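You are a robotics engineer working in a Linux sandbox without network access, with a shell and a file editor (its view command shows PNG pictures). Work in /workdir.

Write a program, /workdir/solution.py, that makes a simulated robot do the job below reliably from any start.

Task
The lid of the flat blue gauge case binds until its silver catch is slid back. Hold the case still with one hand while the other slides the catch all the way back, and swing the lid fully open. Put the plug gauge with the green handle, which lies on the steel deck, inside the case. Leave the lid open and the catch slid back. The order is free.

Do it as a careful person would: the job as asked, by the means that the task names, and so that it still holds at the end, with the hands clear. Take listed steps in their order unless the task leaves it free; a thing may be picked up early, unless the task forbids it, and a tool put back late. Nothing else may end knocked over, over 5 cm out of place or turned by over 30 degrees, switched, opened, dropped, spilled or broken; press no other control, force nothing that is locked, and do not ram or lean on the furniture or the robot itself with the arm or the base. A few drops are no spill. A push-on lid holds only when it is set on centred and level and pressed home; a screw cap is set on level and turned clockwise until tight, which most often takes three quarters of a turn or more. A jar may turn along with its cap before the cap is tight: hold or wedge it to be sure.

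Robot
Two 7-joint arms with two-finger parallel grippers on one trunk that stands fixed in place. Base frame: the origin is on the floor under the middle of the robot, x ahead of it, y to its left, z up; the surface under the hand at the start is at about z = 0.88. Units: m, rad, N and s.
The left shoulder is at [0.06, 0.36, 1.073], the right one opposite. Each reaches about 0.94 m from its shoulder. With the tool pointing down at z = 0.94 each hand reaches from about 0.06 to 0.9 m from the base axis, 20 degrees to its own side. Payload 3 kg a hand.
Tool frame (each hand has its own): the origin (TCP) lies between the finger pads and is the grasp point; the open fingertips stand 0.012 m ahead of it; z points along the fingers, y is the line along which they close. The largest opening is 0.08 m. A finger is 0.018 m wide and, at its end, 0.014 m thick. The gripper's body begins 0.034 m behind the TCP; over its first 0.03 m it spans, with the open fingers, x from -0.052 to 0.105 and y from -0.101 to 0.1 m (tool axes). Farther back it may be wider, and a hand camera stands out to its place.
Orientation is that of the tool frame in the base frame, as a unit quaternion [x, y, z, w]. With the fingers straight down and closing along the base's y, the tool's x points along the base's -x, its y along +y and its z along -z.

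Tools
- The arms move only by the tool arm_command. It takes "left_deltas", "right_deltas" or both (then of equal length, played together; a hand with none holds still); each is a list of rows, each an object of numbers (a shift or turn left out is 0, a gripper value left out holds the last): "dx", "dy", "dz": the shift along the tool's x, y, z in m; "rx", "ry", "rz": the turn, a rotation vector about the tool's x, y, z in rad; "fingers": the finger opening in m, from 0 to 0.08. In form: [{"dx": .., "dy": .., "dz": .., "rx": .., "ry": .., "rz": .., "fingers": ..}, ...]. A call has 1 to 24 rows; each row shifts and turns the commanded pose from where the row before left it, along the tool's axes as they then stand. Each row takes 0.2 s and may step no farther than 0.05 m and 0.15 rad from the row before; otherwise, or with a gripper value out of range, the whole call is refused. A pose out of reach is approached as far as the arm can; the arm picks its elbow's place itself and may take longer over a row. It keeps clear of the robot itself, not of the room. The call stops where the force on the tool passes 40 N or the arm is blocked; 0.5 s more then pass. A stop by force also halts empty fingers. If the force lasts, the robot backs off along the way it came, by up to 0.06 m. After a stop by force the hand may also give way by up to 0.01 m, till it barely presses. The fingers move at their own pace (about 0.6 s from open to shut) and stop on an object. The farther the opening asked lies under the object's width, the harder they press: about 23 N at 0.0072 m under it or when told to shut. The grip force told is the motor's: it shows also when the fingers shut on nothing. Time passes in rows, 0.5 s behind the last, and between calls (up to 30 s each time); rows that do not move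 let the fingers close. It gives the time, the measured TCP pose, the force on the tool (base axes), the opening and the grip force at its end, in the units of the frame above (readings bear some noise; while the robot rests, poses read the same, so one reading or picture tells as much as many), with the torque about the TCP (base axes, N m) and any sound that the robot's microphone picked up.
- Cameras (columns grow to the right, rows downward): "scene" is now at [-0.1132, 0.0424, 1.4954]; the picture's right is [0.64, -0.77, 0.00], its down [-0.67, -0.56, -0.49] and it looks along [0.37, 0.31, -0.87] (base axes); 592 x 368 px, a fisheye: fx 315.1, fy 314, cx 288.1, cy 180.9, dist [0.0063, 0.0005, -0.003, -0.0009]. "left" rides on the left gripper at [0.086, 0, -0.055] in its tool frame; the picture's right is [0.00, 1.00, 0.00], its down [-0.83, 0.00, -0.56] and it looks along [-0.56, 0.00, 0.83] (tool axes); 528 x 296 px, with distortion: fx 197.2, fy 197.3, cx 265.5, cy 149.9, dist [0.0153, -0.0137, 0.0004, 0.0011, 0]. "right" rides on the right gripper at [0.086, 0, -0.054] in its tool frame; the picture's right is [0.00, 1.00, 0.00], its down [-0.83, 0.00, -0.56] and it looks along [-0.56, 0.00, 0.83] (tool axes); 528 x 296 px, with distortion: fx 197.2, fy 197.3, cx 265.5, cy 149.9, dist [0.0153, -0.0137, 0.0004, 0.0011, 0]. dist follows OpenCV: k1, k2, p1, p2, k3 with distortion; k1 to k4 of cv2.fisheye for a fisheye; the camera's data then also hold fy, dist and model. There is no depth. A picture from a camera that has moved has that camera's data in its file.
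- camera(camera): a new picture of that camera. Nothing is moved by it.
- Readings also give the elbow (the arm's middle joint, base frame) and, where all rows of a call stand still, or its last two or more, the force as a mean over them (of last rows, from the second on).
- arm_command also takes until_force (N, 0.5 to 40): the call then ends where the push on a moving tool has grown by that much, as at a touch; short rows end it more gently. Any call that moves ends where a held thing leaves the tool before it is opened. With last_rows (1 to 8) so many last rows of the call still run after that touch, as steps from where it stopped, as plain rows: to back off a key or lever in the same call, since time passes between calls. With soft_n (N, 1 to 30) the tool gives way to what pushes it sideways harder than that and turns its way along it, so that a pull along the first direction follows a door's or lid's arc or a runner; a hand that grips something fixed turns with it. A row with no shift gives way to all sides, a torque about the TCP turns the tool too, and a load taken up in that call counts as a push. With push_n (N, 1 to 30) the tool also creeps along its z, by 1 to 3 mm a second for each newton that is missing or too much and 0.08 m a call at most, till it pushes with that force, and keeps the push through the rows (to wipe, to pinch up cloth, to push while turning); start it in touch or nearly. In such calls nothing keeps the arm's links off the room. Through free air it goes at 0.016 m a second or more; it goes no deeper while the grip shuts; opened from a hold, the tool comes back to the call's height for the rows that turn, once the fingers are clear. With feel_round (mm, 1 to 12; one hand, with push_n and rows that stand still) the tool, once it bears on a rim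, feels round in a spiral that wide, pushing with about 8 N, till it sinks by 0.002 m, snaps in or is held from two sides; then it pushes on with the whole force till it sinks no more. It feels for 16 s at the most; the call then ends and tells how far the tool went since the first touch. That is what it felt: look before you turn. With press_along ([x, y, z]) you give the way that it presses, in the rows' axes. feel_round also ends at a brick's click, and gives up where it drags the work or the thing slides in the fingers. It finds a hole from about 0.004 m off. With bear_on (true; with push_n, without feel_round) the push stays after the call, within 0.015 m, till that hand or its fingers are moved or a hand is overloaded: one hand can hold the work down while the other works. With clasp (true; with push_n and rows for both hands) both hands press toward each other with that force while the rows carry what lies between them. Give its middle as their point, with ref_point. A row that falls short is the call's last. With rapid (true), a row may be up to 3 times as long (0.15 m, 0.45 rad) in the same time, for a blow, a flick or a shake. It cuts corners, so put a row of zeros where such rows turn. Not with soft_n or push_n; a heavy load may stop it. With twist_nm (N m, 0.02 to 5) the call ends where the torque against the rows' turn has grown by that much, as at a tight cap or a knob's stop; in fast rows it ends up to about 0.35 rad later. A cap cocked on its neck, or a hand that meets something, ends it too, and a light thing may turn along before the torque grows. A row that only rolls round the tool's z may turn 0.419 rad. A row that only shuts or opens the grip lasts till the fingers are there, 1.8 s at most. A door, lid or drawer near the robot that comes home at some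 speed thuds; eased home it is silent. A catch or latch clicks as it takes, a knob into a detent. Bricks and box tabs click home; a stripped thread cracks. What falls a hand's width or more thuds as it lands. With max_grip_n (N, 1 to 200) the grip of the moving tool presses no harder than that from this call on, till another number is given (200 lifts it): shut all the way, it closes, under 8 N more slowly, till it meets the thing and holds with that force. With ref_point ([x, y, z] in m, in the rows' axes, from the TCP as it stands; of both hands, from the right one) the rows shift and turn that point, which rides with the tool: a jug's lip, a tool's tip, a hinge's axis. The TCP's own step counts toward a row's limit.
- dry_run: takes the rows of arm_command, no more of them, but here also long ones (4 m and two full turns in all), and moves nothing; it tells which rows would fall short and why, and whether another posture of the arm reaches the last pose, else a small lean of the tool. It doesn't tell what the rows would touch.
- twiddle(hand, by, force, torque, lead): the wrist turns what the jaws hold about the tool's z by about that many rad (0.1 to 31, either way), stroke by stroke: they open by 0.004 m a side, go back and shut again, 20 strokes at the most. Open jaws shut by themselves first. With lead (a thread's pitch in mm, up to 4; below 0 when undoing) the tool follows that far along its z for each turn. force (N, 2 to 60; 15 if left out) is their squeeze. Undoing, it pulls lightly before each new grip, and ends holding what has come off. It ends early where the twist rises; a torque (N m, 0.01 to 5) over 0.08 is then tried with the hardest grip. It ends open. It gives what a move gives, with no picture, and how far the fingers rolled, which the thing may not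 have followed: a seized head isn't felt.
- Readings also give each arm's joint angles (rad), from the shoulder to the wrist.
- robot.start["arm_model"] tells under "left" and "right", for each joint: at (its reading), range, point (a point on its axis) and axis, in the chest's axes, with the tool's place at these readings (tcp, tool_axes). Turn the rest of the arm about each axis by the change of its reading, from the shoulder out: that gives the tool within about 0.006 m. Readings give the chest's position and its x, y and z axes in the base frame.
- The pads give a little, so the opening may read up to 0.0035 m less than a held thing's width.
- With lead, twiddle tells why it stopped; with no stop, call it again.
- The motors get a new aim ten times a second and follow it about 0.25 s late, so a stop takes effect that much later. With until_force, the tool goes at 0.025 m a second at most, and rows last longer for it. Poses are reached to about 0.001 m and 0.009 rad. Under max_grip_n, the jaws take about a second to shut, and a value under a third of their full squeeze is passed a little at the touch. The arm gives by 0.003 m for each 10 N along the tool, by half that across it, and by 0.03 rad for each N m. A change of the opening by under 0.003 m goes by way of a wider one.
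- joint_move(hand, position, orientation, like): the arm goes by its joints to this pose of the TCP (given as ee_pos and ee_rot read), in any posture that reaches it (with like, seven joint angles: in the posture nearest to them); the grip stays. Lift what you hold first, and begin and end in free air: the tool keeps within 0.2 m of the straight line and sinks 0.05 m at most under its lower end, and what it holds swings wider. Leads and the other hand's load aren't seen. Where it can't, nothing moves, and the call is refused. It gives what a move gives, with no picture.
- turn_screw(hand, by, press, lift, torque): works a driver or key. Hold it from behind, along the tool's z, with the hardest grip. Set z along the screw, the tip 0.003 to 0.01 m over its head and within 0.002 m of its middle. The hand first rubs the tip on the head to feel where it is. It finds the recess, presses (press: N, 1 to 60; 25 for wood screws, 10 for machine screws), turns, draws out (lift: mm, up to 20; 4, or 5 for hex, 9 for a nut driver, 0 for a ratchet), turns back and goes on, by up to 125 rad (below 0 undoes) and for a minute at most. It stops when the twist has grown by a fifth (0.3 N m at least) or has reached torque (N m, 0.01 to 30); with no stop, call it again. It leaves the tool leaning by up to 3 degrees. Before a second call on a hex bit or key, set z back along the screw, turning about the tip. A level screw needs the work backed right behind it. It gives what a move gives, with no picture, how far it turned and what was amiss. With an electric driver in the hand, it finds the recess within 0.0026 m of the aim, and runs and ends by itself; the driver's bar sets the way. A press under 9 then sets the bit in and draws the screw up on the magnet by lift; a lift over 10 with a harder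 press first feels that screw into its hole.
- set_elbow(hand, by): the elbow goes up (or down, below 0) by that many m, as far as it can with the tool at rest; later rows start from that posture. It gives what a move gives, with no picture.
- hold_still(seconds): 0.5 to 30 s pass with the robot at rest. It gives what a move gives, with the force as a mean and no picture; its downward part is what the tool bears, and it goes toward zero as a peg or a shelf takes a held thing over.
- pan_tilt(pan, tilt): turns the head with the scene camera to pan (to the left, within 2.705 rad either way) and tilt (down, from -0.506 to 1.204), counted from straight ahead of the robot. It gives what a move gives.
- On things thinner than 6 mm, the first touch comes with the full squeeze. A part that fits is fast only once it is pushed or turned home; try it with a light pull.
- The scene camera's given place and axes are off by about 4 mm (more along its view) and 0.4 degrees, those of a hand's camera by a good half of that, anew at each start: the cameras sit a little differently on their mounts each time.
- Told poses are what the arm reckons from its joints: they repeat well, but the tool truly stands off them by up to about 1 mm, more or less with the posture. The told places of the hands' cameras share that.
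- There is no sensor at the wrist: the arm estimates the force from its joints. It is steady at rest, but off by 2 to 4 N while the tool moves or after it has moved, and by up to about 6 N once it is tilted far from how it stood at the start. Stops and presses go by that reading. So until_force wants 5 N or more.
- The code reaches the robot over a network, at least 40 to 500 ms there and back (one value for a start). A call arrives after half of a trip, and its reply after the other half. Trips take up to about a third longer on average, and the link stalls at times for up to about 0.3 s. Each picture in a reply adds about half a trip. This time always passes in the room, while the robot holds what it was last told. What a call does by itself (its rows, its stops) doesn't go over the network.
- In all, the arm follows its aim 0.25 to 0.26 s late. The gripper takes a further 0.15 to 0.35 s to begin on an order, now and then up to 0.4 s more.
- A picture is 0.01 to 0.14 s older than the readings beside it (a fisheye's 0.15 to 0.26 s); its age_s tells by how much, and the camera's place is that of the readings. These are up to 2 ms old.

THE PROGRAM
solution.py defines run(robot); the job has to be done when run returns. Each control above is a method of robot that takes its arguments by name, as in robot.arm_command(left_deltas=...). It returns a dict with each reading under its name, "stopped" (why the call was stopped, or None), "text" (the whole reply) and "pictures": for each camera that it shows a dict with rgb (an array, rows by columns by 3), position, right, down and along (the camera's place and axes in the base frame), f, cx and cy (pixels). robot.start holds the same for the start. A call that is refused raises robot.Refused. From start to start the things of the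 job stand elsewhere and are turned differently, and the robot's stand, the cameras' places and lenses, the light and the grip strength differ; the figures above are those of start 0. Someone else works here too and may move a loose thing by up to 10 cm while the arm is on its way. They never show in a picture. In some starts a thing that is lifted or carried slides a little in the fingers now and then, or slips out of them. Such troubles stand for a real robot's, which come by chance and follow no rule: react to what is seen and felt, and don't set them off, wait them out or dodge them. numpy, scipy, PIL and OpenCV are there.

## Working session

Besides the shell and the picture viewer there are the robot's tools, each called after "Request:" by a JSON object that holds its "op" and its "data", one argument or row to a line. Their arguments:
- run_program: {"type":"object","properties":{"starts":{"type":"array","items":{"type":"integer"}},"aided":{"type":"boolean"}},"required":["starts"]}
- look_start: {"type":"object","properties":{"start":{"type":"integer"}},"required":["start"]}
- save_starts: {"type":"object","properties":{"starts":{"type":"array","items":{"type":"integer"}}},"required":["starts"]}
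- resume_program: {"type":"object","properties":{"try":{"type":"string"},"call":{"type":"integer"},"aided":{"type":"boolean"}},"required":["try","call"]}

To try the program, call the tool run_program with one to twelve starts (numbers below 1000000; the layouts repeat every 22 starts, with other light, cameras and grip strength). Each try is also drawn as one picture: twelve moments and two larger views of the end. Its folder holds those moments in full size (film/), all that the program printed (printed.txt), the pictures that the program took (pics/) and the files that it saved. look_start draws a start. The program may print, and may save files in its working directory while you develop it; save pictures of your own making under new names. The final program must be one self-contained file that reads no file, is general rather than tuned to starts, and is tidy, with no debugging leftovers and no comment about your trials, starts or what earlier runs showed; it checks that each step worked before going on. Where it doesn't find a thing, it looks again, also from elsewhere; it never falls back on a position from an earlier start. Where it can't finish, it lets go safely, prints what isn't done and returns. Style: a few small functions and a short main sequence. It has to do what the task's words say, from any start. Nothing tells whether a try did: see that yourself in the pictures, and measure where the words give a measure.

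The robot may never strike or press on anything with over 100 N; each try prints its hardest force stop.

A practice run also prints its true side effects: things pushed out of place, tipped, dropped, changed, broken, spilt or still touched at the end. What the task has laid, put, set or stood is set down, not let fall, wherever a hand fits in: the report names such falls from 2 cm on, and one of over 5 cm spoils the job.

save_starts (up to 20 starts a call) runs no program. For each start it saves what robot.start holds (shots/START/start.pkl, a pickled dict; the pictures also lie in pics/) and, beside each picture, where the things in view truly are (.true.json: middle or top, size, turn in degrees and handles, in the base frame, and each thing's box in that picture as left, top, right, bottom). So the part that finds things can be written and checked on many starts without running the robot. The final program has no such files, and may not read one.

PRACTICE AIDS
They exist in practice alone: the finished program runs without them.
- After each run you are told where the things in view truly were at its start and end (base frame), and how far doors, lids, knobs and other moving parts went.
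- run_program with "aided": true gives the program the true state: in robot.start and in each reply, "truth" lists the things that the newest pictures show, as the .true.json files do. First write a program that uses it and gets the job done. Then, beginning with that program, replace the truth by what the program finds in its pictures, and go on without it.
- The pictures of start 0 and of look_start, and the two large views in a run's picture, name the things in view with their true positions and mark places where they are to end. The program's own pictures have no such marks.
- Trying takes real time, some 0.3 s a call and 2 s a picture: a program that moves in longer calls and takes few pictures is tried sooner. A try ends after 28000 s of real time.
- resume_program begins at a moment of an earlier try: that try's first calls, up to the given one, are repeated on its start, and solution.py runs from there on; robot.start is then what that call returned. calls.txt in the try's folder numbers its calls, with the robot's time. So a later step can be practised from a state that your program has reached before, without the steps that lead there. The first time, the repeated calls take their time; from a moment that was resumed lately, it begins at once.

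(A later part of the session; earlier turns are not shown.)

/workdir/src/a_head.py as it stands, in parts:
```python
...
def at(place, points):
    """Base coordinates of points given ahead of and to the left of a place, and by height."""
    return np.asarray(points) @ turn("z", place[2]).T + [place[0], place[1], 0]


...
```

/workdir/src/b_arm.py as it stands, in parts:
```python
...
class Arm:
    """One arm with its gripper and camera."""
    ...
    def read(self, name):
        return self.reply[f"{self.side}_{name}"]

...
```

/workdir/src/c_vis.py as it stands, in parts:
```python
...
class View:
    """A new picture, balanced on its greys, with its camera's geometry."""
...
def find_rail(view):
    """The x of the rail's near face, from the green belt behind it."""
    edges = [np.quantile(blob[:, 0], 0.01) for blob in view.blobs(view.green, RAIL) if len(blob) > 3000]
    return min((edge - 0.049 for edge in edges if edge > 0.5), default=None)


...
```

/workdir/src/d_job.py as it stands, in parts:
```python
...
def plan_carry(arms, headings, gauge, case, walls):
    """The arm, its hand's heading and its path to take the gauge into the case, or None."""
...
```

Request:
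{"op": "run_program", "data": {
  "starts": [0,2,3,4,5,6,7,9,10,11,12,13],
  "aided": true
}}

```text
start 0: the program ran to its end; ended at 127 s after 62 calls; force stops 0; side effects: plug gauge green on the floor; picture: runs/022_start0/film.png
truly, at the start (base frame, m): blue gauge case middle [0.465, 0.109, 0.894], turned -106.0 degrees; gauge case catch middle [0.446, 0.042, 0.905], slid to 0.0 (shut 0.0, open 0.022); gauge case lid middle [0.465, 0.107, 0.913], turned to -0.0 degrees (shut 0.0, open 105.0); green plug gauge middle [0.534, 0.398, 0.887], turned 35.0 degrees; belt emergency stop middle [0.455, 0.69, 0.961], slid to 0.0 (shut 0.0, open 0.008); belt speed dial middle [0.545, 0.69, 0.946], turned to 0.0 degrees (shut -90.0, open 90.0); empty graphite tray middle [0.768, -0.17, 0.883], turned -180.0 degrees; right lane switch middle [0.545, 0.785, 0.943], turned to 0.0 degrees (shut -45.0, open 45.0)
truly, at the end (base frame, m): blue gauge case middle [0.467, 0.115, 0.894], turned -106.0 degrees; gauge case catch middle [0.427, 0.054, 0.905], slid to 0.0216 (shut 0.0, open 0.022); gauge case lid middle [0.492, 0.198, 0.971], turned to 104.7 degrees (shut 0.0, open 105.0); green plug gauge middle [-0.131, 0.646, 0.006], turned 54.0 degrees; belt emergency stop middle [0.455, 0.69, 0.961], slid to 0.0 (shut 0.0, open 0.008); belt speed dial middle [0.545, 0.69, 0.946], turned to 0.0 degrees (shut -90.0, open 90.0); right lane switch middle [0.545, 0.785, 0.943], turned to 0.0 degrees (shut -45.0, open 45.0)
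truly, parts that move: gauge case catch slides from 0 (shut) to 22 (open) mm: 0 at the start, 0 to 22 on the way, 21.6 at the end; gauge case lid turns from 0 (shut) to 105 (open) degrees: -0 at the start, -0 to 104.7 on the way, 104.7 at the end; belt emergency stop slides from 0 (shut) to 8 (open) mm: 0 at the start, 0 to 0 on the way, 0 at the end; belt speed dial turns from -90 (shut) to 90 (open) degrees: 0 at the start, 0 to 0 on the way, 0 at the end; right lane switch turns from -45 (shut) to 45 (open) degrees: 0 at the start, 0 to 0 on the way, 0 at the end
57 116.5 arm_c l _run/move [0.5144, 0.3438, 1.0606] F [-2.3, -0.1, 2.7] w 0.0 17.8 STOP stopped in row 15 (left hand): the held thing left the tool; the commanded pose is now the heard: thud, thud
setup the left hand did not get to where it was sent
DROP 0 case [0.467, 0.115] -106 gre [-0.346, -0.721] 0.006 -110 red [0.027, -0.001] 0.89 90

start 2: the program ran to its end; ended at 187 s after 98 calls; force stops 0; side effects: none; picture: runs/022_start2/film.png
truly, at the start (base frame, m): blue gauge case middle [0.495, -0.184, 0.894], turned -165.0 degrees; gauge case catch middle [0.427, -0.202, 0.905], slid to 0.0 (shut 0.0, open 0.022); gauge case lid middle [0.494, -0.185, 0.913], turned to -0.0 degrees (shut 0.0, open 105.0); green plug gauge middle [0.609, 0.236, 0.887], turned 11.0 degrees
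truly, at the end (base frame, m): blue gauge case middle [0.504, -0.181, 0.894], turned -166.0 degrees; gauge case catch middle [0.431, -0.176, 0.905], slid to 0.022 (shut 0.0, open 0.022); gauge case lid middle [0.588, -0.161, 0.971], turned to 104.9 degrees (shut 0.0, open 105.0); green plug gauge middle [0.52, -0.207, 0.89], turned 70.0 degrees; belt emergency stop middle [0.505, 0.64, 0.961], slid to 0.0 (shut 0.0, open 0.008); belt speed dial middle [0.595, 0.64, 0.946], turned to 0.0 degrees (shut -90.0, open 90.0); right lane switch middle [0.595, 0.735, 0.943], turned to 0.0 degrees (shut -45.0, open 45.0)
truly, parts that move: gauge case catch slides from 0 (shut) to 22 (open) mm: 0 at the start, 0 to 22 on the way, 22 at the end; gauge case lid turns from 0 (shut) to 105 (open) degrees: -0 at the start, -0 to 104.9 on the way, 104.9 at the end; belt emergency stop slides from 0 (shut) to 8 (open) mm: 0 at the start, 0 to 0 on the way, 0 at the end; belt speed dial turns from -90 (shut) to 90 (open) degrees: 0 at the start, 0 to 0 on the way, 0 at the end; right lane switch turns from -45 (shut) to 45 (open) degrees: 0 at the start, 0 to 0 on the way, 0 at the end
DROP 0 case [0.504, -0.181] -166 gre [0.01, -0.008] 0.9 -148 red [0.028, -0.001] 0.89 90
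 -> True case [0.504, -0.181] -166 gre [0.01, -0.008] 0.9 -148 red [0.028, -0.001] 0.89 90
DROP 1 case [0.504, -0.181] -166 gre [-0.009, 0.029] 0.89 -34 red [0.027, 0.002] 0.89 90
 -> True case [0.504, -0.181] -166 gre [-0.009, 0.029] 0.89 -34 red [0.027, 0.002] 0.89 90
cannot re-pick

start 3: the program ran to its end; ended at 158 s after 89 calls; force stops 0; side effects: none; picture: runs/022_start3/film.png
truly, at the start (base frame, m): blue gauge case middle [0.46, -0.063, 0.894], turned 101.0 degrees; gauge case catch middle [0.447, 0.006, 0.905], slid to 0.0 (shut 0.0, open 0.022); gauge case lid middle [0.459, -0.062, 0.913], turned to -0.0 degrees (shut 0.0, open 105.0); green plug gauge middle [0.484, 0.082, 0.887], turned 125.0 degrees; empty graphite tray middle [0.718, -0.22, 0.883], turned -180.0 degrees; pressed iron ring middle [0.91, 0.08, 0.888], turned -140.0 degrees
truly, at the end (base frame, m): blue gauge case middle [0.465, -0.07, 0.894], turned 99.0 degrees; gauge case catch middle [0.476, 0.002, 0.905], slid to 0.022 (shut 0.0, open 0.022); gauge case lid middle [0.478, -0.156, 0.971], turned to 105.0 degrees (shut 0.0, open 105.0); green plug gauge middle [0.425, -0.063, 0.89], turned 45.0 degrees; belt emergency stop middle [0.405, 0.64, 0.961], slid to 0.0 (shut 0.0, open 0.008); belt speed dial middle [0.495, 0.64, 0.946], turned to 0.0 degrees (shut -90.0, open 90.0); right lane switch middle [0.495, 0.735, 0.943], turned to 0.0 degrees (shut -45.0, open 45.0); left lane switch middle [0.495, 0.815, 0.943], turned to 0.0 degrees (shut -45.0, open 45.0)
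truly, parts that move: gauge case catch slides from 0 (shut) to 22 (open) mm: 0 at the start, 0 to 22 on the way, 22 at the end; gauge case lid turns from 0 (shut) to 105 (open) degrees: -0 at the start, -0 to 105 on the way, 105 at the end; belt emergency stop slides from 0 (shut) to 8 (open) mm: 0 at the start, 0 to 0 on the way, 0 at the end; belt speed dial turns from -90 (shut) to 90 (open) degrees: 0 at the start, 0 to 0 on the way, 0 at the end; right lane switch turns from -45 (shut) to 45 (open) degrees: 0 at the start, 0 to 0 on the way, 0 at the end; left lane switch turns from -45 (shut) to 45 (open) degrees: 0 at the start, 0 to 0 on the way, 0 at the end
DROP 0 case [0.465, -0.07] 99 gre [0.035, 0.06] 0.903 45 red [0.027, -0.0] 0.89 88
#   plan_pull ('left', [0.26, 0.96, 0.0], [0.41, -0.056, 0.908], [0.039, -0.023, 0.0]) 0.0s
 -> True case [0.465, -0.07] 99 gre [0.013, 0.038] 0.89 36 red [0.028, -0.001] 0.89 87
cannot re-pick

start 4: the program ran to its end; ended at 254 s after 137 calls; force stops 0; side effects: none; picture: runs/022_start4/film.png
truly, at the start (base frame, m): blue gauge case middle [0.547, -0.09, 0.894], turned 143.0 degrees; gauge case catch middle [0.491, -0.048, 0.905], slid to 0.0 (shut 0.0, open 0.022); gauge case lid middle [0.546, -0.09, 0.913], turned to -0.0 degrees (shut 0.0, open 105.0); green plug gauge middle [0.62, 0.336, 0.887], turned -2.0 degrees; belt speed dial middle [0.595, 0.64, 0.946], turned to 0.0 degrees (shut -90.0, open 90.0); belt emergency stop middle [0.505, 0.64, 0.961], slid to 0.0 (shut 0.0, open 0.008)
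truly, at the end (base frame, m): blue gauge case middle [0.557, -0.095, 0.894], turned 144.0 degrees; gauge case catch middle [0.514, -0.036, 0.905], slid to 0.022 (shut 0.0, open 0.022); gauge case lid middle [0.626, -0.147, 0.971], turned to 105.0 degrees (shut 0.0, open 105.0); green plug gauge middle [0.579, -0.068, 0.89], turned -177.0 degrees; belt emergency stop middle [0.505, 0.64, 0.961], slid to 0.0 (shut 0.0, open 0.008); belt speed dial middle [0.595, 0.64, 0.946], turned to 0.0 degrees (shut -90.0, open 90.0); right lane switch middle [0.595, 0.735, 0.943], turned to 0.0 degrees (shut -45.0, open 45.0)
truly, parts that move: gauge case catch slides from 0 (shut) to 22 (open) mm: 0 at the start, 0 to 22 on the way, 22 at the end; gauge case lid turns from 0 (shut) to 105 (open) degrees: -0 at the start, -0 to 105 on the way, 105 at the end; belt speed dial turns from -90 (shut) to 90 (open) degrees: 0 at the start, 0 to 0 on the way, 0 at the end; belt emergency stop slides from 0 (shut) to 8 (open) mm: 0 at the start, 0 to 0 on the way, 0 at the end; right lane switch turns from -45 (shut) to 45 (open) degrees: 0 at the start, 0 to 0 on the way, 0 at the end
DROP 0 case [0.556, -0.097] 144 gre [0.05, 0.134] 0.886 -127 red [0.028, -0.001] 0.89 90
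 -> True case [0.556, -0.097] 144 gre [-0.01, 0.042] 0.89 -39 red [0.028, -0.001] 0.89 90
DROP 1 case [0.557, -0.095] 144 gre [0.004, 0.034] 0.896 -27 red [0.028, 0.001] 0.89 90
 -> True case [0.557, -0.095] 144 gre [0.004, 0.034] 0.896 -27 red [0.028, 0.001] 0.89 90
DROP 2 case [0.557, -0.095] 144 gre [-0.002, -0.035] 0.89 129 red [0.028, 0.003] 0.89 91
 -> True case [0.557, -0.095] 144 gre [-0.002, -0.035] 0.89 129 red [0.028, 0.003] 0.89 91
cannot re-pick

start 5: the program ran to its end; ended at 151 s after 75 calls; force stops 0; side effects: none; picture: runs/022_start5/film.png
truly, at the start (base frame, m): blue gauge case middle [0.488, -0.029, 0.894], turned 113.0 degrees; gauge case catch middle [0.46, 0.035, 0.905], slid to 0.0 (shut 0.0, open 0.022); gauge case lid middle [0.486, -0.028, 0.913], turned to -0.0 degrees (shut 0.0, open 105.0); green plug gauge middle [0.543, 0.563, 0.887], turned 19.0 degrees; empty graphite tray middle [0.818, -0.17, 0.883], turned -180.0 degrees
truly, at the end (base frame, m): blue gauge case middle [0.493, -0.035, 0.894], turned 112.0 degrees; gauge case catch middle [0.487, 0.038, 0.905], slid to 0.022 (shut 0.0, open 0.022); gauge case lid middle [0.525, -0.116, 0.971], turned to 104.9 degrees (shut 0.0, open 105.0); green plug gauge middle [0.561, -0.024, 0.891], turned 17.0 degrees; belt emergency stop middle [0.505, 0.69, 0.961], slid to 0.0 (shut 0.0, open 0.008); belt speed dial middle [0.595, 0.69, 0.946], turned to 0.0 degrees (shut -90.0, open 90.0); right lane switch middle [0.595, 0.785, 0.943], turned to 0.0 degrees (shut -45.0, open 45.0)
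truly, parts that move: gauge case catch slides from 0 (shut) to 22 (open) mm: 0 at the start, 0 to 22 on the way, 22 at the end; gauge case lid turns from 0 (shut) to 105 (open) degrees: -0 at the start, -0 to 104.9 on the way, 104.9 at the end; belt emergency stop slides from 0 (shut) to 8 (open) mm: 0 at the start, 0 to 0 on the way, 0 at the end; belt speed dial turns from -90 (shut) to 90 (open) degrees: 0 at the start, 0 to 0 on the way, 0 at the end; right lane switch turns from -45 (shut) to 45 (open) degrees: 0 at the start, 0 to 0 on the way, 0 at the end; left lane switch turns from -45 (shut) to 45 (open) degrees: 0 at the start, 0 to 0 on the way, 0 at the end
DROP 0 case [0.493, -0.035] 112 gre [-0.015, -0.067] 0.891 -5 red [0.027, 0.001] 0.89 90
 -> True case [0.493, -0.035] 112 gre [-0.015, -0.067] 0.891 -5 red [0.027, 0.001] 0.89 90
cannot re-pick

start 6: the program ran to its end; ended at 250 s after 138 calls; force stops 0; side effects: none; picture: runs/022_start6/film.png
truly, at the start (base frame, m): blue gauge case middle [0.543, -0.186, 0.894], turned 121.0 degrees; gauge case catch middle [0.508, -0.126, 0.905], slid to 0.0 (shut 0.0, open 0.022); gauge case lid middle [0.542, -0.185, 0.913], turned to -0.0 degrees (shut 0.0, open 105.0); green plug gauge middle [0.534, 0.1, 0.887], turned -69.0 degrees; empty graphite tray middle [0.818, -0.12, 0.883], turned -180.0 degrees
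truly, at the end (base frame, m): blue gauge case middle [0.55, -0.193, 0.894], turned 121.0 degrees; gauge case catch middle [0.533, -0.122, 0.905], slid to 0.0215 (shut 0.0, open 0.022); gauge case lid middle [0.594, -0.268, 0.971], turned to 105.0 degrees (shut 0.0, open 105.0); green plug gauge middle [0.578, -0.158, 0.89], turned -147.0 degrees; belt emergency stop middle [0.505, 0.74, 0.961], slid to 0.0 (shut 0.0, open 0.008); belt speed dial middle [0.595, 0.74, 0.946], turned to 0.0 degrees (shut -90.0, open 90.0)
truly, parts that move: gauge case catch slides from 0 (shut) to 22 (open) mm: 0 at the start, 0 to 22 on the way, 21.5 at the end; gauge case lid turns from 0 (shut) to 105 (open) degrees: -0 at the start, -0 to 105 on the way, 105 at the end; belt emergency stop slides from 0 (shut) to 8 (open) mm: 0 at the start, 0 to 0 on the way, 0 at the end; belt speed dial turns from -90 (shut) to 90 (open) degrees: 0 at the start, 0 to 0 on the way, 0 at the end
DROP 0 case [0.55, -0.193] 121 gre [0.031, -0.044] 0.903 -155 red [0.027, 0.0] 0.89 90
#   plan_pull ('left', [-0.71, 0.71, 0.0], [0.581, -0.153, 0.908], [0.0, -0.03, 0.0]) 0.0s
 -> True case [0.55, -0.193] 121 gre [0.016, -0.042] 0.89 -178 red [0.025, 0.009] 0.89 88
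setup miss
DROP 1 case [0.55, -0.193] 121 gre [0.016, -0.042] 0.89 -178 red [0.026, 0.008] 0.89 87
 -> True case [0.55, -0.193] 121 gre [0.016, -0.042] 0.89 -178 red [0.026, 0.008] 0.89 87
setup miss
DROP 2 case [0.55, -0.193] 121 gre [0.016, -0.042] 0.89 -178 red [0.026, 0.008] 0.89 87
 -> True case [0.55, -0.193] 121 gre [0.016, -0.042] 0.89 -178 red [0.026, 0.008] 0.89 87
cannot re-pick

start 7: the program ran to its end; ended at 129 s after 74 calls; force stops 0; side effects: none; picture: runs/022_start7/film.png
truly, at the start (base frame, m): blue gauge case middle [0.595, -0.098, 0.894], turned -179.0 degrees; gauge case catch middle [0.525, -0.099, 0.905], slid to 0.0 (shut 0.0, open 0.022); gauge case lid middle [0.594, -0.099, 0.913], turned to -0.0 degrees (shut 0.0, open 105.0); green plug gauge middle [0.633, 0.187, 0.887], turned 151.0 degrees
truly, at the end (base frame, m): blue gauge case middle [0.605, -0.097, 0.894], turned -180.0 degrees; gauge case catch middle [0.535, -0.075, 0.905], slid to 0.022 (shut 0.0, open 0.022); gauge case lid middle [0.691, -0.097, 0.971], turned to 105.0 degrees (shut 0.0, open 105.0); green plug gauge middle [0.63, -0.055, 0.89], turned -49.0 degrees; belt emergency stop middle [0.505, 0.69, 0.961], slid to 0.0 (shut 0.0, open 0.008); belt speed dial middle [0.595, 0.69, 0.946], turned to 0.0 degrees (shut -90.0, open 90.0); right lane switch middle [0.595, 0.785, 0.943], turned to 0.0 degrees (shut -45.0, open 45.0)
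truly, parts that move: gauge case catch slides from 0 (shut) to 22 (open) mm: 0 at the start, 0 to 22 on the way, 22 at the end; gauge case lid turns from 0 (shut) to 105 (open) degrees: -0 at the start, -0 to 105 on the way, 105 at the end; belt emergency stop slides from 0 (shut) to 8 (open) mm: 0 at the start, 0 to 0 on the way, 0 at the end; belt speed dial turns from -90 (shut) to 90 (open) degrees: 0 at the start, 0 to 0 on the way, 0 at the end; right lane switch turns from -45 (shut) to 45 (open) degrees: 0 at the start, 0 to 0 on the way, 0 at the end
DROP 0 case [0.605, -0.097] -180 gre [-0.025, -0.042] 0.89 -139 red [0.028, -0.0] 0.89 90
 -> True case [0.605, -0.097] -180 gre [-0.025, -0.042] 0.89 -139 red [0.028, -0.0] 0.89 90
cannot re-pick

start 9: the program ran to its end; ended at 330 s after 151 calls; force stops 0; side effects: green plug gauge was let fall 4 cm into its place; picture: runs/022_start9/film.png
truly, at the start (base frame, m): blue gauge case middle [0.46, -0.189, 0.894], turned 114.0 degrees; gauge case catch middle [0.431, -0.125, 0.905], slid to 0.0 (shut 0.0, open 0.022); gauge case lid middle [0.458, -0.188, 0.913], turned to -0.0 degrees (shut 0.0, open 105.0); green plug gauge middle [0.424, 0.15, 0.887], turned 166.0 degrees
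truly, at the end (base frame, m): blue gauge case middle [0.465, -0.196, 0.894], turned 113.0 degrees; gauge case catch middle [0.458, -0.123, 0.905], slid to 0.022 (shut 0.0, open 0.022); gauge case lid middle [0.499, -0.276, 0.971], turned to 105.0 degrees (shut 0.0, open 105.0); green plug gauge middle [0.506, -0.159, 0.89], turned 152.0 degrees; belt emergency stop middle [0.455, 0.69, 0.961], slid to 0.0 (shut 0.0, open 0.008); belt speed dial middle [0.545, 0.69, 0.946], turned to 0.0 degrees (shut -90.0, open 90.0); right lane switch middle [0.545, 0.785, 0.943], turned to 0.0 degrees (shut -45.0, open 45.0)
truly, parts that move: gauge case catch slides from 0 (shut) to 22 (open) mm: 0 at the start, 0 to 22 on the way, 22 at the end; gauge case lid turns from 0 (shut) to 105 (open) degrees: -0 at the start, -0 to 105 on the way, 105 at the end; belt emergency stop slides from 0 (shut) to 8 (open) mm: 0 at the start, 0 to 0 on the way, 0 at the end; belt speed dial turns from -90 (shut) to 90 (open) degrees: 0 at the start, 0 to 0 on the way, 0 at the end; right lane switch turns from -45 (shut) to 45 (open) degrees: 0 at the start, 0 to 0 on the way, 0 at the end
setup the gauge is not where it was
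DROP 0 case [0.465, -0.196] 113 gre [0.281, -0.073] 0.886 148 red [0.027, 0.0] 0.89 90
 -> True case [0.465, -0.196] 113 gre [-0.012, 0.042] 0.89 -148 red [0.027, 0.0] 0.89 90
91 192.7 arm_c l _run/move [0.4296, -0.2203, 0.9398] F [-1.6, 1.3, 0.0] w 0.0 20.7 STOP stopped in row 1 (left hand): the held thing left the tool; the commanded pose is now the 
setup the left hand did not get to where it was sent
DROP 1 case [0.465, -0.196] 113 gre [-0.005, 0.042] 0.89 -146 red [0.027, 0.0] 0.89 90
 -> True case [0.465, -0.196] 113 gre [-0.005, 0.042] 0.89 -146 red [0.027, 0.0] 0.89 90
DROP 2 case [0.465, -0.196] 113 gre [-0.008, 0.039] 0.89 107 red [0.028, -0.003] 0.89 90
 -> True case [0.465, -0.196] 113 gre [-0.008, 0.039] 0.89 107 red [0.028, -0.003] 0.89 90
DROP 3 case [0.465, -0.196] 113 gre [0.018, -0.052] 0.89 129 red [0.024, -0.002] 0.89 79
 -> True case [0.465, -0.196] 113 gre [0.018, -0.052] 0.89 129 red [0.024, -0.002] 0.89 79
cannot re-pick

start 10: the program ran to its end; ended at 223 s after 105 calls; force stops 0; side effects: none; picture: runs/022_start10/film.png
truly, at the start (base frame, m): blue gauge case middle [0.475, -0.029, 0.894], turned 35.0 degrees; gauge case catch middle [0.532, 0.012, 0.905], slid to 0.0 (shut 0.0, open 0.022); gauge case lid middle [0.475, -0.027, 0.913], turned to -0.0 degrees (shut 0.0, open 105.0); green plug gauge middle [0.517, 0.187, 0.887], turned 77.0 degrees; empty graphite tray middle [0.718, -0.12, 0.883], turned -180.0 degrees; pressed iron ring middle [0.91, 0.18, 0.888], turned -140.0 degrees
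truly, at the end (base frame, m): blue gauge case middle [0.469, -0.034, 0.894], turned 35.0 degrees; gauge case catch middle [0.539, -0.011, 0.905], slid to 0.0216 (shut 0.0, open 0.022); gauge case lid middle [0.398, -0.083, 0.971], turned to 105.0 degrees (shut 0.0, open 105.0); green plug gauge middle [0.435, -0.003, 0.89], turned -92.0 degrees; belt emergency stop middle [0.405, 0.74, 0.961], slid to 0.0 (shut 0.0, open 0.008); belt speed dial middle [0.495, 0.74, 0.946], turned to 0.0 degrees (shut -90.0, open 90.0); right lane switch middle [0.495, 0.835, 0.943], turned to 0.0 degrees (shut -45.0, open 45.0)
truly, parts that move: gauge case catch slides from 0 (shut) to 22 (open) mm: 0 at the start, 0 to 21.8 on the way, 21.6 at the end; gauge case lid turns from 0 (shut) to 105 (open) degrees: -0 at the start, -0 to 105 on the way, 105 at the end; belt emergency stop slides from 0 (shut) to 8 (open) mm: 0 at the start, 0 to 0 on the way, 0 at the end; belt speed dial turns from -90 (shut) to 90 (open) degrees: 0 at the start, 0 to 0 on the way, 0 at the end; right lane switch turns from -45 (shut) to 45 (open) degrees: 0 at the start, 0 to 0 on the way, 0 at the end
DROP 0 case [0.469, -0.034] 35 gre [0.167, 0.056] 0.886 -6 red [0.028, -0.0] 0.89 90
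#   plan_pull ('left', [-1.0, -0.01, 0.0], [0.576, 0.097, 0.908], [-0.078, 0.045, 0.0]) 0.0s
stow_gauge: the gauge lay in a tight spot
 -> True case [0.469, -0.034] 35 gre [-0.01, 0.045] 0.89 -37 red [0.028, -0.0] 0.89 90
cannot re-pick

start 11: the program ran to its end; ended at 173 s after 97 calls; force stops 0; side effects: none; picture: runs/022_start11/film.png
truly, at the start (base frame, m): blue gauge case middle [0.518, -0.03, 0.894], turned 108.0 degrees; gauge case catch middle [0.496, 0.036, 0.905], slid to 0.0 (shut 0.0, open 0.022); gauge case lid middle [0.517, -0.029, 0.913], turned to -0.0 degrees (shut 0.0, open 105.0); green plug gauge middle [0.47, 0.226, 0.887], turned -13.0 degrees; empty graphite tray middle [0.818, -0.12, 0.883], turned -180.0 degrees
truly, at the end (base frame, m): blue gauge case middle [0.522, -0.035, 0.894], turned 107.0 degrees; gauge case catch middle [0.522, 0.039, 0.905], slid to 0.022 (shut 0.0, open 0.022); gauge case lid middle [0.547, -0.117, 0.971], turned to 105.0 degrees (shut 0.0, open 105.0); green plug gauge middle [0.567, 0.0, 0.89], turned 75.0 degrees; belt emergency stop middle [0.505, 0.74, 0.961], slid to 0.0 (shut 0.0, open 0.008); belt speed dial middle [0.595, 0.74, 0.946], turned to 0.0 degrees (shut -90.0, open 90.0)
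truly, parts that move: gauge case catch slides from 0 (shut) to 22 (open) mm: 0 at the start, 0 to 22 on the way, 22 at the end; gauge case lid turns from 0 (shut) to 105 (open) degrees: -0 at the start, -0 to 105 on the way, 105 at the end; belt emergency stop slides from 0 (shut) to 8 (open) mm: 0 at the start, 0 to 0 on the way, 0 at the end; belt speed dial turns from -90 (shut) to 90 (open) degrees: 0 at the start, 0 to 0 on the way, 0 at the end
DROP 0 case [0.522, -0.035] 107 gre [0.014, 0.029] 0.899 -3 red [0.028, -0.0] 0.89 90
 -> True case [0.522, -0.035] 107 gre [0.014, 0.029] 0.899 -3 red [0.028, -0.0] 0.89 90
DROP 1 case [0.522, -0.035] 107 gre [0.02, -0.053] 0.89 58 red [0.029, -0.007] 0.89 94
 -> True case [0.522, -0.035] 107 gre [0.02, -0.053] 0.89 58 red [0.029, -0.007] 0.89 94
cannot re-pick

start 12: the program ran to its end; ended at 190 s after 96 calls; force stops 0; side effects: none; picture: runs/022_start12/film.png
truly, at the start (base frame, m): blue gauge case middle [0.436, -0.38, 0.894], turned 135.0 degrees; gauge case catch middle [0.387, -0.331, 0.905], slid to 0.0 (shut 0.0, open 0.022); gauge case lid middle [0.435, -0.38, 0.913], turned to -0.0 degrees (shut 0.0, open 105.0); green plug gauge middle [0.39, -0.002, 0.887], turned -77.0 degrees
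truly, at the end (base frame, m): blue gauge case middle [0.441, -0.386, 0.894], turned 136.0 degrees; gauge case catch middle [0.407, -0.321, 0.905], slid to 0.022 (shut 0.0, open 0.022); gauge case lid middle [0.502, -0.447, 0.971], turned to 104.7 degrees (shut 0.0, open 105.0); green plug gauge middle [0.469, -0.332, 0.89], turned -145.0 degrees; belt emergency stop middle [0.455, 0.69, 0.961], slid to 0.0 (shut 0.0, open 0.008); belt speed dial middle [0.545, 0.69, 0.946], turned to 0.0 degrees (shut -90.0, open 90.0); red plug gauge middle [0.421, -0.366, 0.89], turned 136.0 degrees; right lane switch middle [0.545, 0.785, 0.943], turned to 0.0 degrees (shut -45.0, open 45.0)
truly, parts that move: gauge case catch slides from 0 (shut) to 22 (open) mm: 0 at the start, 0 to 22 on the way, 22 at the end; gauge case lid turns from 0 (shut) to 105 (open) degrees: -0 at the start, -0 to 104.7 on the way, 104.7 at the end; belt emergency stop slides from 0 (shut) to 8 (open) mm: 0 at the start, 0 to 0 on the way, 0 at the end; belt speed dial turns from -90 (shut) to 90 (open) degrees: 0 at the start, 0 to 0 on the way, 0 at the end; right lane switch turns from -45 (shut) to 45 (open) degrees: 0 at the start, 0 to 0 on the way, 0 at the end
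DROP 0 case [0.441, -0.386] 136 gre [0.022, -0.056] 0.902 138 red [0.028, -0.0] 0.89 90
#   plan_pull ('right', [-0.47, 0.88, 0.0], [0.459, -0.32, 0.908], [0.0, -0.06, 0.0]) 0.1s
 -> True case [0.441, -0.386] 136 gre [0.017, -0.058] 0.89 169 red [0.028, -0.0] 0.89 90
cannot re-pick

start 13: the program ran to its end; ended at 212 s after 115 calls; force stops 0; side effects: none; picture: runs/022_start13/film.png
truly, at the start (base frame, m): blue gauge case middle [0.461, -0.099, 0.894], turned -2.0 degrees; gauge case catch middle [0.531, -0.101, 0.905], slid to 0.0 (shut 0.0, open 0.022); gauge case lid middle [0.462, -0.098, 0.913], turned to -0.0 degrees (shut 0.0, open 105.0); green plug gauge middle [0.528, 0.17, 0.887], turned 168.0 degrees
truly, at the end (base frame, m): blue gauge case middle [0.451, -0.101, 0.894], turned -3.0 degrees; gauge case catch middle [0.519, -0.125, 0.905], slid to 0.0205 (shut 0.0, open 0.022); gauge case lid middle [0.364, -0.096, 0.971], turned to 105.0 degrees (shut 0.0, open 105.0); green plug gauge middle [0.445, -0.056, 0.89], turned -62.0 degrees; belt emergency stop middle [0.505, 0.64, 0.961], slid to 0.0 (shut 0.0, open 0.008); belt speed dial middle [0.595, 0.64, 0.946], turned to 0.0 degrees (shut -90.0, open 90.0); right lane switch middle [0.595, 0.735, 0.943], turned to 0.0 degrees (shut -45.0, open 45.0)
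truly, parts that move: gauge case catch slides from 0 (shut) to 22 (open) mm: 0 at the start, 0 to 22 on the way, 20.5 at the end; gauge case lid turns from 0 (shut) to 105 (open) degrees: -0 at the start, -0 to 105 on the way, 105 at the end; belt emergency stop slides from 0 (shut) to 8 (open) mm: 0 at the start, 0 to 0 on the way, 0 at the end; belt speed dial turns from -90 (shut) to 90 (open) degrees: 0 at the start, 0 to 0 on the way, 0 at the end; right lane switch turns from -45 (shut) to 45 (open) degrees: 0 at the start, 0 to 0 on the way, 0 at the end
DROP 0 case [0.451, -0.101] -3 gre [0.078, 0.069] 0.886 82 red [0.027, -0.001] 0.89 90
#   plan_pull ('left', [-0.98, 0.19, 0.0], [0.533, -0.045, 0.908], [0.045, 0.078, 0.0]) 0.0s
stow_gauge: the gauge lay in a tight spot
 -> True case [0.451, -0.101] -3 gre [-0.008, 0.045] 0.89 31 red [0.027, -0.001] 0.89 90
cannot re-pick
```

```bash
cd /workdir && grep -n "PIC\|slide_catch" runs/022_start13/log.txt | cut -c1-170 | head -40; for r in runs/02[0-2]*; do echo $r $(grep PIC $r/log.txt | grep -o "catch [0-9.]*" | uniq | tr '\n' ' '); done
```

```text
4:4 PIC 0 scene _run/survey/views case [0.461, -0.099, 0.894] -2.0 0 catch 0.0 lid -0.0 green [0.528, 0.17, 0.887] 258.0 0
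10:5 8.2 arm_c l _run/slide_catch/hold_case/grip [0.3402, 0.55, 1.22] F [-0.5, -0.3, -0.3] w 0.0 20.5 
11:6 12.6 joint l _run/slide_catch/hold_case/begin [0.4143, -0.0956, 1.0496] F [0.5, 0.7, -0.1] w 0.0 20.8 
12:7 PIC 1 left _run/slide_catch/hold_case case [0.461, -0.099, 0.894] -2.0 0 catch 0.0 lid -0.0 green [0.528, 0.17, 0.887] 258.0 0
14:8 13.8 arm_c l _run/slide_catch/hold_case/move [0.4178, -0.0992, 0.9805] F [0.9, 1.3, -0.1] w 0.0 20.6 
15:9 PIC 2 left _run/slide_catch/hold_case case [0.461, -0.099, 0.894] -2.0 0 catch 0.0 lid -0.0 green [0.528, 0.17, 0.887] 258.0 0
17:10 14.8 arm_c l _run/slide_catch/hold_case/move [0.4186, -0.1005, 0.9479] F [1.0, 1.5, 1.9] w 0.0 19.9 
18:11 16.4 arm_c l _run/slide_catch/hold_case/ease [0.4183, -0.1, 0.9331] F [-0.4, 0.8, 1.1] w 0.0 20.1 
19:12 18.1 arm_c l _run/slide_catch/hold_case [0.4181, -0.1005, 0.9309] F [0.8, 4.0, 17.3] w 0.0 20.5 
20:13 19.7 arm_c r _run/slide_catch/grip [0.3393, -0.5496, 1.2207] F [2.2, 0.6, 1.0] w 0.0254 0.0 
21:14 24.0 joint r _run/slide_catch/begin [0.5669, -0.1038, 1.0395] F [0.5, 0.5, -0.7] w 0.0254 0.1 
22:15 PIC 3 right _run/slide_catch case [0.461, -0.1, 0.894] -2.0 0 catch 0.0 lid -0.0 green [0.528, 0.17, 0.887] 258.0 0
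25:16 25.4 arm_c r _run/slide_catch/move [0.5406, -0.1043, 0.9531] F [1.2, 1.1, 0.7] w 0.0254 0.0 
26:17 27.4 arm_c r _run/slide_catch/ease [0.5335, -0.1044, 0.9338] F [1.0, 1.7, 0.3] w 0.0254 0.1 
27:18 28.8 arm_c r _run/slide_catch/grip [0.5344, -0.1043, 0.9338] F [0.3, 1.9, -0.3] w 0.005 25.5 
28:19 32.7 arm_c r _run/slide_catch [0.5329, -0.1278, 0.934] F [0.7, 6.7, -1.7] w 0.005 25.7 
29:20 34.5 arm_c r _run/slide_catch/grip [0.5326, -0.1278, 0.9342] F [2.3, 0.7, -1.0] w 0.025 0.2 
30:21 35.7 arm_c r _run/slide_catch/move [0.5671, -0.1069, 1.0393] F [-0.5, 1.0, -2.0] w 0.025 0.1 
31:22 PIC 4 right _run/slide_catch case [0.461, -0.102, 0.894] -3.0 0 catch 0.0205 lid -0.0 green [0.528, 0.17, 0.887] 258.0 0
40:29 PIC 5 scene _run/survey/views case [0.46, -0.102, 0.894] -3.0 0 catch 0.0205 lid -0.0 green [0.528, 0.17, 0.887] 258.0 0
47:31 PIC 6 scene _run/survey/views case [0.46, -0.102, 0.894] -3.0 0 catch 0.0205 lid -0.0 green [0.528, 0.17, 0.887] 258.0 0
54:34 PIC 7 left _run/open_lid case [0.46, -0.102, 0.894] -3.0 0 catch 0.0205 lid -0.0 green [0.528, 0.17, 0.887] 258.0 0
57:36 PIC 8 left _run/open_lid case [0.46, -0.102, 0.894] -3.0 0 catch 0.0205 lid -0.0 green [0.528, 0.17, 0.887] 258.0 0
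65:43 PIC 9 left _run/open_lid case [0.451, -0.101, 0.894] -3.0 0 catch 0.0205 lid 105.0 green [0.528, 0.17, 0.887] 258.0 0
69:46 PIC 10 scene _run/survey/views case [0.451, -0.101, 0.894] -3.0 0 catch 0.0205 lid 105.0 green [0.528, 0.17, 0.887] 258.0 0
77:49 PIC 11 right _run/grasp_gauge case [0.451, -0.101, 0.894] -3.0 0 catch 0.0205 lid 105.0 green [0.528, 0.17, 0.887] 258.0 0
80:51 PIC 12 right _run/grasp_gauge case [0.451, -0.101, 0.894] -3.0 0 catch 0.0205 lid 105.0 green [0.528, 0.17, 0.887] 258.0 0
84:53 PIC 13 right _run/grasp_gauge case [0.451, -0.101, 0.894] -3.0 0 catch 0.0205 lid 105.0 green [0.528, 0.17, 0.887] 258.0 0
98:65 PIC 14 left _run/look_down case [0.451, -0.101, 0.894] -3.0 0 catch 0.0205 lid 105.0 green [0.533, -0.036, 0.886] 79.0 30
102:68 PIC 15 scene _run/survey/views case [0.451, -0.101, 0.894] -3.0 0 catch 0.0205 lid 105.0 green [0.533, -0.036, 0.886] 79.0 30
108:70 PIC 16 scene _run/survey/views case [0.451, -0.101, 0.894] -3.0 0 catch 0.0205 lid 105.0 green [0.533, -0.036, 0.886] 79.0 30
111:72 PIC 17 scene _run/survey/views case [0.451, -0.101, 0.894] -3.0 0 catch 0.0205 lid 105.0 green [0.533, -0.036, 0.886] 79.0 30
114:74 PIC 18 left _run/survey/views/look_down case [0.451, -0.101, 0.894] -3.0 0 catch 0.0205 lid 105.0 green [0.533, -0.036, 0.886] 79.0 30
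118:77 PIC 19 left _run/stow_gauge/inspect/look_down case [0.451, -0.101, 0.894] -3.0 0 catch 0.0205 lid 105.0 green [0.533, -0.036, 0.886] 79.0 30
124:80 PIC 20 left _run/stow_gauge/carry_gauge/grasp_gauge/free_gauge/find_way/pull_gauge/inspect/look_down case [0.451, -0.101, 0.894] -3.0 0 catch 0.0205 lid 105.0 gree
140:92 PIC 21 scene _run/survey/views case [0.451, -0.101, 0.894] -3.0 0 catch 0.0205 lid 105.0 green [0.577, 0.041, 0.886] 79.0 30
148:95 PIC 22 left _run/stow_gauge/carry_gauge/grasp_gauge case [0.451, -0.101, 0.894] -3.0 0 catch 0.0205 lid 105.0 green [0.577, 0.041, 0.886] 79.0 30
151:97 PIC 23 left _run/stow_gauge/carry_gauge/grasp_gauge case [0.451, -0.101, 0.894] -3.0 0 catch 0.0205 lid 105.0 green [0.577, 0.041, 0.886] 79.0 30
155:99 PIC 24 left _run/stow_gauge/carry_gauge/grasp_gauge case [0.451, -0.101, 0.894] -3.0 0 catch 0.0205 lid 105.0 green [0.577, 0.041, 0.886] 79.0 30
169:111 PIC 25 left _run/stow_gauge/inspect/look_down case [0.451, -0.101, 0.894] -3.0 0 catch 0.0205 lid 105.0 green [0.445, -0.056, 0.89] 28.0 30
runs/020_start13 catch 0.0 catch 0.022
runs/020_start14 catch 0.0 catch 0.0219
runs/020_start16 catch 0.0 catch 0.022
runs/020_start17 catch 0.0 catch 0.022
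runs/020_start18 catch 0.0 catch 0.022
runs/020_start19 catch 0.0 catch 0.022
runs/020_start21 catch 0.0 catch 0.022
runs/021_start13 catch 0.0 catch catch 0.0 catch catch 0.0219
runs/021_start14 catch 0.0 catch catch 0.0 catch catch 0.022
runs/021_start17 catch 0.0 catch catch 0.0 catch catch 0.0217
runs/021_start19 catch 0.0 catch catch 0.0 catch catch 0.022
runs/022_start0 catch 0.0 catch catch 0.0216
runs/022_start10 catch 0.0 catch catch 0.0 catch catch 0.0216
runs/022_start11 catch 0.0 catch catch 0.0 catch catch 0.022
runs/022_start12 catch 0.0 catch catch 0.022
runs/022_start13 catch 0.0 catch catch 0.0 catch catch 0.0205
runs/022_start2 catch 0.0 catch catch 0.0 catch catch 0.022
runs/022_start3 catch 0.0 catch catch 0.0 catch catch 0.022
runs/022_start4 catch 0.0 catch catch 0.022
runs/022_start5 catch 0.0 catch catch 0.0 catch catch 0.022
runs/022_start6 catch 0.0 catch catch 0.0 catch catch 0.022 catch 0.0215
runs/022_start7 catch 0.0 catch catch 0.0 catch catch 0.022
runs/022_start9 catch 0.0 catch catch 0.0 catch catch 0.022
```

```bash
cd /workdir && cat tp2.py | head -40; grep -n "plan_carry" runs/022_start0/log.txt
```

```text
from tp import *
from collections import Counter
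rng=np.random.default_rng(0);C=Counter()
for i,(c,g,rail,panel) in enumerate(L()):
    out=[]
    for k in range(9):
        while True:
            h=g+np.r_[rng.uniform(-.08,.08,2),rng.normal(0,0.25)]*(k>0)
            e=at(h,[[-0.0275,0,0],[0.0525,0,0]])
            rel=(e-at(c,[0,0,0]))@turn('z',c[2])
            if k==0 or (e[:,0].max()<rail-0.007 and e[:,0].min()>rail-DEPTH and e[:,1].max()<panel-0.007 and not (np.abs(rel[:,:2])<[0.08,0.09]).all(1).any()): break
        r=plan(c,h,rail,panel)
        ks=[v[0] for x in r if x!='pick' for v in x.values()]
        o=min(ks) if ks else 'pick' if all(x=='pick' for x in r) else 'none'
        out.append(o);C[o]+=1
    print(i,out)
print(C)
45:#   plan_carry ('left', 126, [[0.531, 0.4, 0.94], [0.531, 0.4, 1.06], [0.429, 0.131, 1.06], [0.429, 0.131, 0.94]]) 0.4s
74:#   plan_carry ('left', 125, [[0.532, 0.4, 0.94], [0.532, 0.4, 1.06], [0.432, 0.137, 1.06], [0.432, 0.137, 0.94]]) 0.4s
82:#   plan_carry ('left', 125, [[0.535, 0.402, 0.94], [0.535, 0.402, 1.06], [0.428, 0.138, 1.06], [0.428, 0.138, 0.94]]) 0.2s
86:#   plan_carry ('left', 125, [[0.537, 0.398, 0.94], [0.537, 0.398, 1.06], [0.428, 0.138, 1.06], [0.428, 0.138, 0.94]]) 0.2s
```

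```bash
cd /workdir && grep -h "find_catch" runs/02[0-2]*/log.txt | awk '{printf "%s ", $3}'; echo; sed -n 1,25p tp.py; cat > tr.py <<'E'
import pickle,json,sys,time
src=''.join(open('/workdir/src/'+f).read() for f in('a_head.py','c_vis.py','b_arm.py','d_job.py'));exec(src)
np.set_printoptions(precision=3,suppress=True,linewidth=170)
def layout(i):
    T={}
    for k in (i,i+22):
        for c in('scene','left','right'):
            try:
                for t in json.load(open(f'/workdir/shots/{k}/pics/000_{c}.true.json'))['things']: T.setdefault(t['name'],t)
            except FileNotFoundError: pass
    class R: start=pickle.load(open(f'/workdir/shots/{i}/start.pkl','rb'))
    c=T['blue gauge case'];g=T['green plug gauge'];e=T.get('belt emergency stop');t=T.get('empty graphite tray')
    if e or t: walls=np.array([e['centre'][0]+0.181 if e else t['centre'][0]-0.132,e['centre'][1]-0.065 if e else t['centre'][1]+0.795])
    else: walls=np.array([find_rail(View(R.start['pictures']['scene'])),0.62])
    g=np.r_[g['centre'][:2],np.radians(g['yaw']+90)];g[:2]=at(g,[-0.0125,0,0])[:2]
    return [Arm(R,'left'),Arm(R,'right')],np.r_[c['centre'][:2],np.radians(c['yaw']),0],g,walls
if __name__=='__main__':
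    for i in range(22):
        arms,c,g,w=layout(i);t=time.time()
        p=plan_carry(arms,g[2]+np.array([0,np.pi]),g,c,w)
        print(i,'case',c[:2],round(np.degrees(c[2])),'from rail',round(w[0]-c[0],3),'gauge',g[:2],round(np.degrees(g[2])),None if p is None else (p[0].side,[x.round(2).tolist() for x,_ in p[2][3:-2]]),round(time.time()-t,1))
E
python3 tr.py
```

```text
0.0008 0.0227 0.001 0.0215 -0.0003 0.0212 0.0008 0.0225 0.0005 0.0227 0.0019 0.0225 -0.0005 0.0212 0.0005 0.022 0.0003 0.0222 0.0008 0.0222 0.0025 0.0222 0.0008 0.022 -0.0008 0.0208 -0.0003 0.0212 0.0003 0.0227 0.0005 0.021 0.0003 0.0222 0.0 0.0212 -0.001 0.021 0.0 0.0225 0.0003 0.022 0.0003 0.0212 -0.0012 0.0215 
from data import *
import types,time,sys
exec(open('src/b_arm.py').read());exec(open('src/d_job.py').read().split('# ---------------------------------------------------------------- the job')[0])
st=pickle.load(open('shots/20/start.pkl','rb'));rob=types.SimpleNamespace(start=st)
ARMS=Arm(rob,'left'),Arm(rob,'right')
def L():
    out=[]
    for v in list(shots())[:22]:
        T=v['truth'];c=tcase(v);g=tgauge(v);g=np.r_[at(g,[-0.0125,0,0])[:2],g[2]];c[3]=OPEN
        i=len(out)
        t=T.get('empty graphite tray')
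        if not t:
            t=next(views(f'018_start{i}'),{'truth':{}})['truth'].get('empty graphite tray')
        if not t:
            e=next(views(f'018_start{i}'),{'truth':{}})['truth'].get('belt emergency stop')
            t=e and {'centre':[e['centre'][0]+0.313,e['centre'][1]-0.86]}
            print(i,t)
        t=t['centre'] if t else [0.768,-0.22]
        out.append((c,g,t[0]-0.132,t[1]+0.795))
    return out
def plan(c,g,rail,panel):
    P=obstacles(c,rail,panel);res=[]
    for flip,side in product((0,np.pi),(1,-1)):
        pick,lay=pick_path(g,flip),lay_path(c,side)
        if not is_clear(pick,P): res.append('pick');continue
0 case [0.465 0.109] -106 from rail 0.171 gauge [0.541 0.388] 125 ('left', [[0.53, 0.4, 1.06], [0.43, 0.13, 1.06]]) 0.6
1 case [ 0.522 -0.135] 8 from rail 0.114 gauge [0.617 0.486] -81 None 0.8
2 case [ 0.495 -0.184] -165 from rail 0.196 gauge [0.611 0.224] 101 ('left', [[0.66, 0.01, 0.94], [0.43, -0.05, 0.94]]) 1.4
3 case [ 0.46  -0.063] 101 from rail 0.126 gauge [0.494 0.089] 215 ('left', [[0.48, 0.08, 0.95], [0.42, -0.08, 0.95]]) 1.0
4 case [ 0.547 -0.09 ] 143 from rail 0.139 gauge [0.62  0.324] 88 ('left', []) 1.5
5 case [ 0.488 -0.029] 113 from rail 0.198 gauge [0.547 0.551] 109 ('left', [[0.66, 0.08, 0.94]]) 1.5
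6 case [ 0.543 -0.186] 121 from rail 0.143 gauge [0.522 0.096] 21 ('left', []) 0.6
7 case [ 0.595 -0.098] -179 from rail 0.1 gauge [0.639 0.198] 241 ('left', []) 0.8
8 case [0.433 0.2  ] -129 from rail 0.203 gauge [0.615 0.176] 235 None 0.1
9 case [ 0.46  -0.189] 114 from rail 0.171 gauge [0.427 0.162] 256 ('right', [[0.63, -0.08, 0.94]]) 1.2
10 case [ 0.475 -0.029] 35 from rail 0.111 gauge [0.529 0.184] 167 ('left', []) 1.1
11 case [ 0.518 -0.03 ] 108 from rail 0.168 gauge [0.467 0.214] 77 ('left', []) 0.9
12 case [ 0.436 -0.38 ] 135 from rail 0.2 gauge [ 0.378 -0.005] 13 ('right', []) 1.7
13 case [ 0.461 -0.099] -2 from rail 0.222 gauge [0.531 0.182] 258 ('right', []) 1.2
14 case [ 0.446 -0.189] 84 from rail 0.14 gauge [0.469 0.291] -75 ('left', []) 1.1
15 case [ 0.515 -0.317] -154 from rail 0.121 gauge [0.489 0.21 ] 28 ('right', [[0.4, -0.15, 0.94]]) 0.9
16 case [ 0.479 -0.051] 23 from rail 0.107 gauge [0.539 0.228] 262 ('right', []) 1.4
17 case [ 0.455 -0.123] -158 from rail 0.181 gauge [0.499 0.183] 134 ('left', [[0.6, 0.09, 0.94], [0.37, 0.0, 0.94]]) 0.9
18 case [ 0.451 -0.104] 83 from rail 0.135 gauge [0.5   0.037] 144 ('left', [[0.49, 0.04, 0.95], [0.41, -0.11, 0.95]]) 0.5
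19 case [ 0.415 -0.223] -4 from rail 0.221 gauge [0.419 0.244] 99 ('right', []) 1.7
20 case [ 0.444 -0.129] 178 from rail 0.142 gauge [0.462 0.145] -48 ('left', []) 1.4
21 case [ 0.535 -0.328] 82 from rail 0.101 gauge [0.476 0.037] -80 ('right', []) 2.1
```

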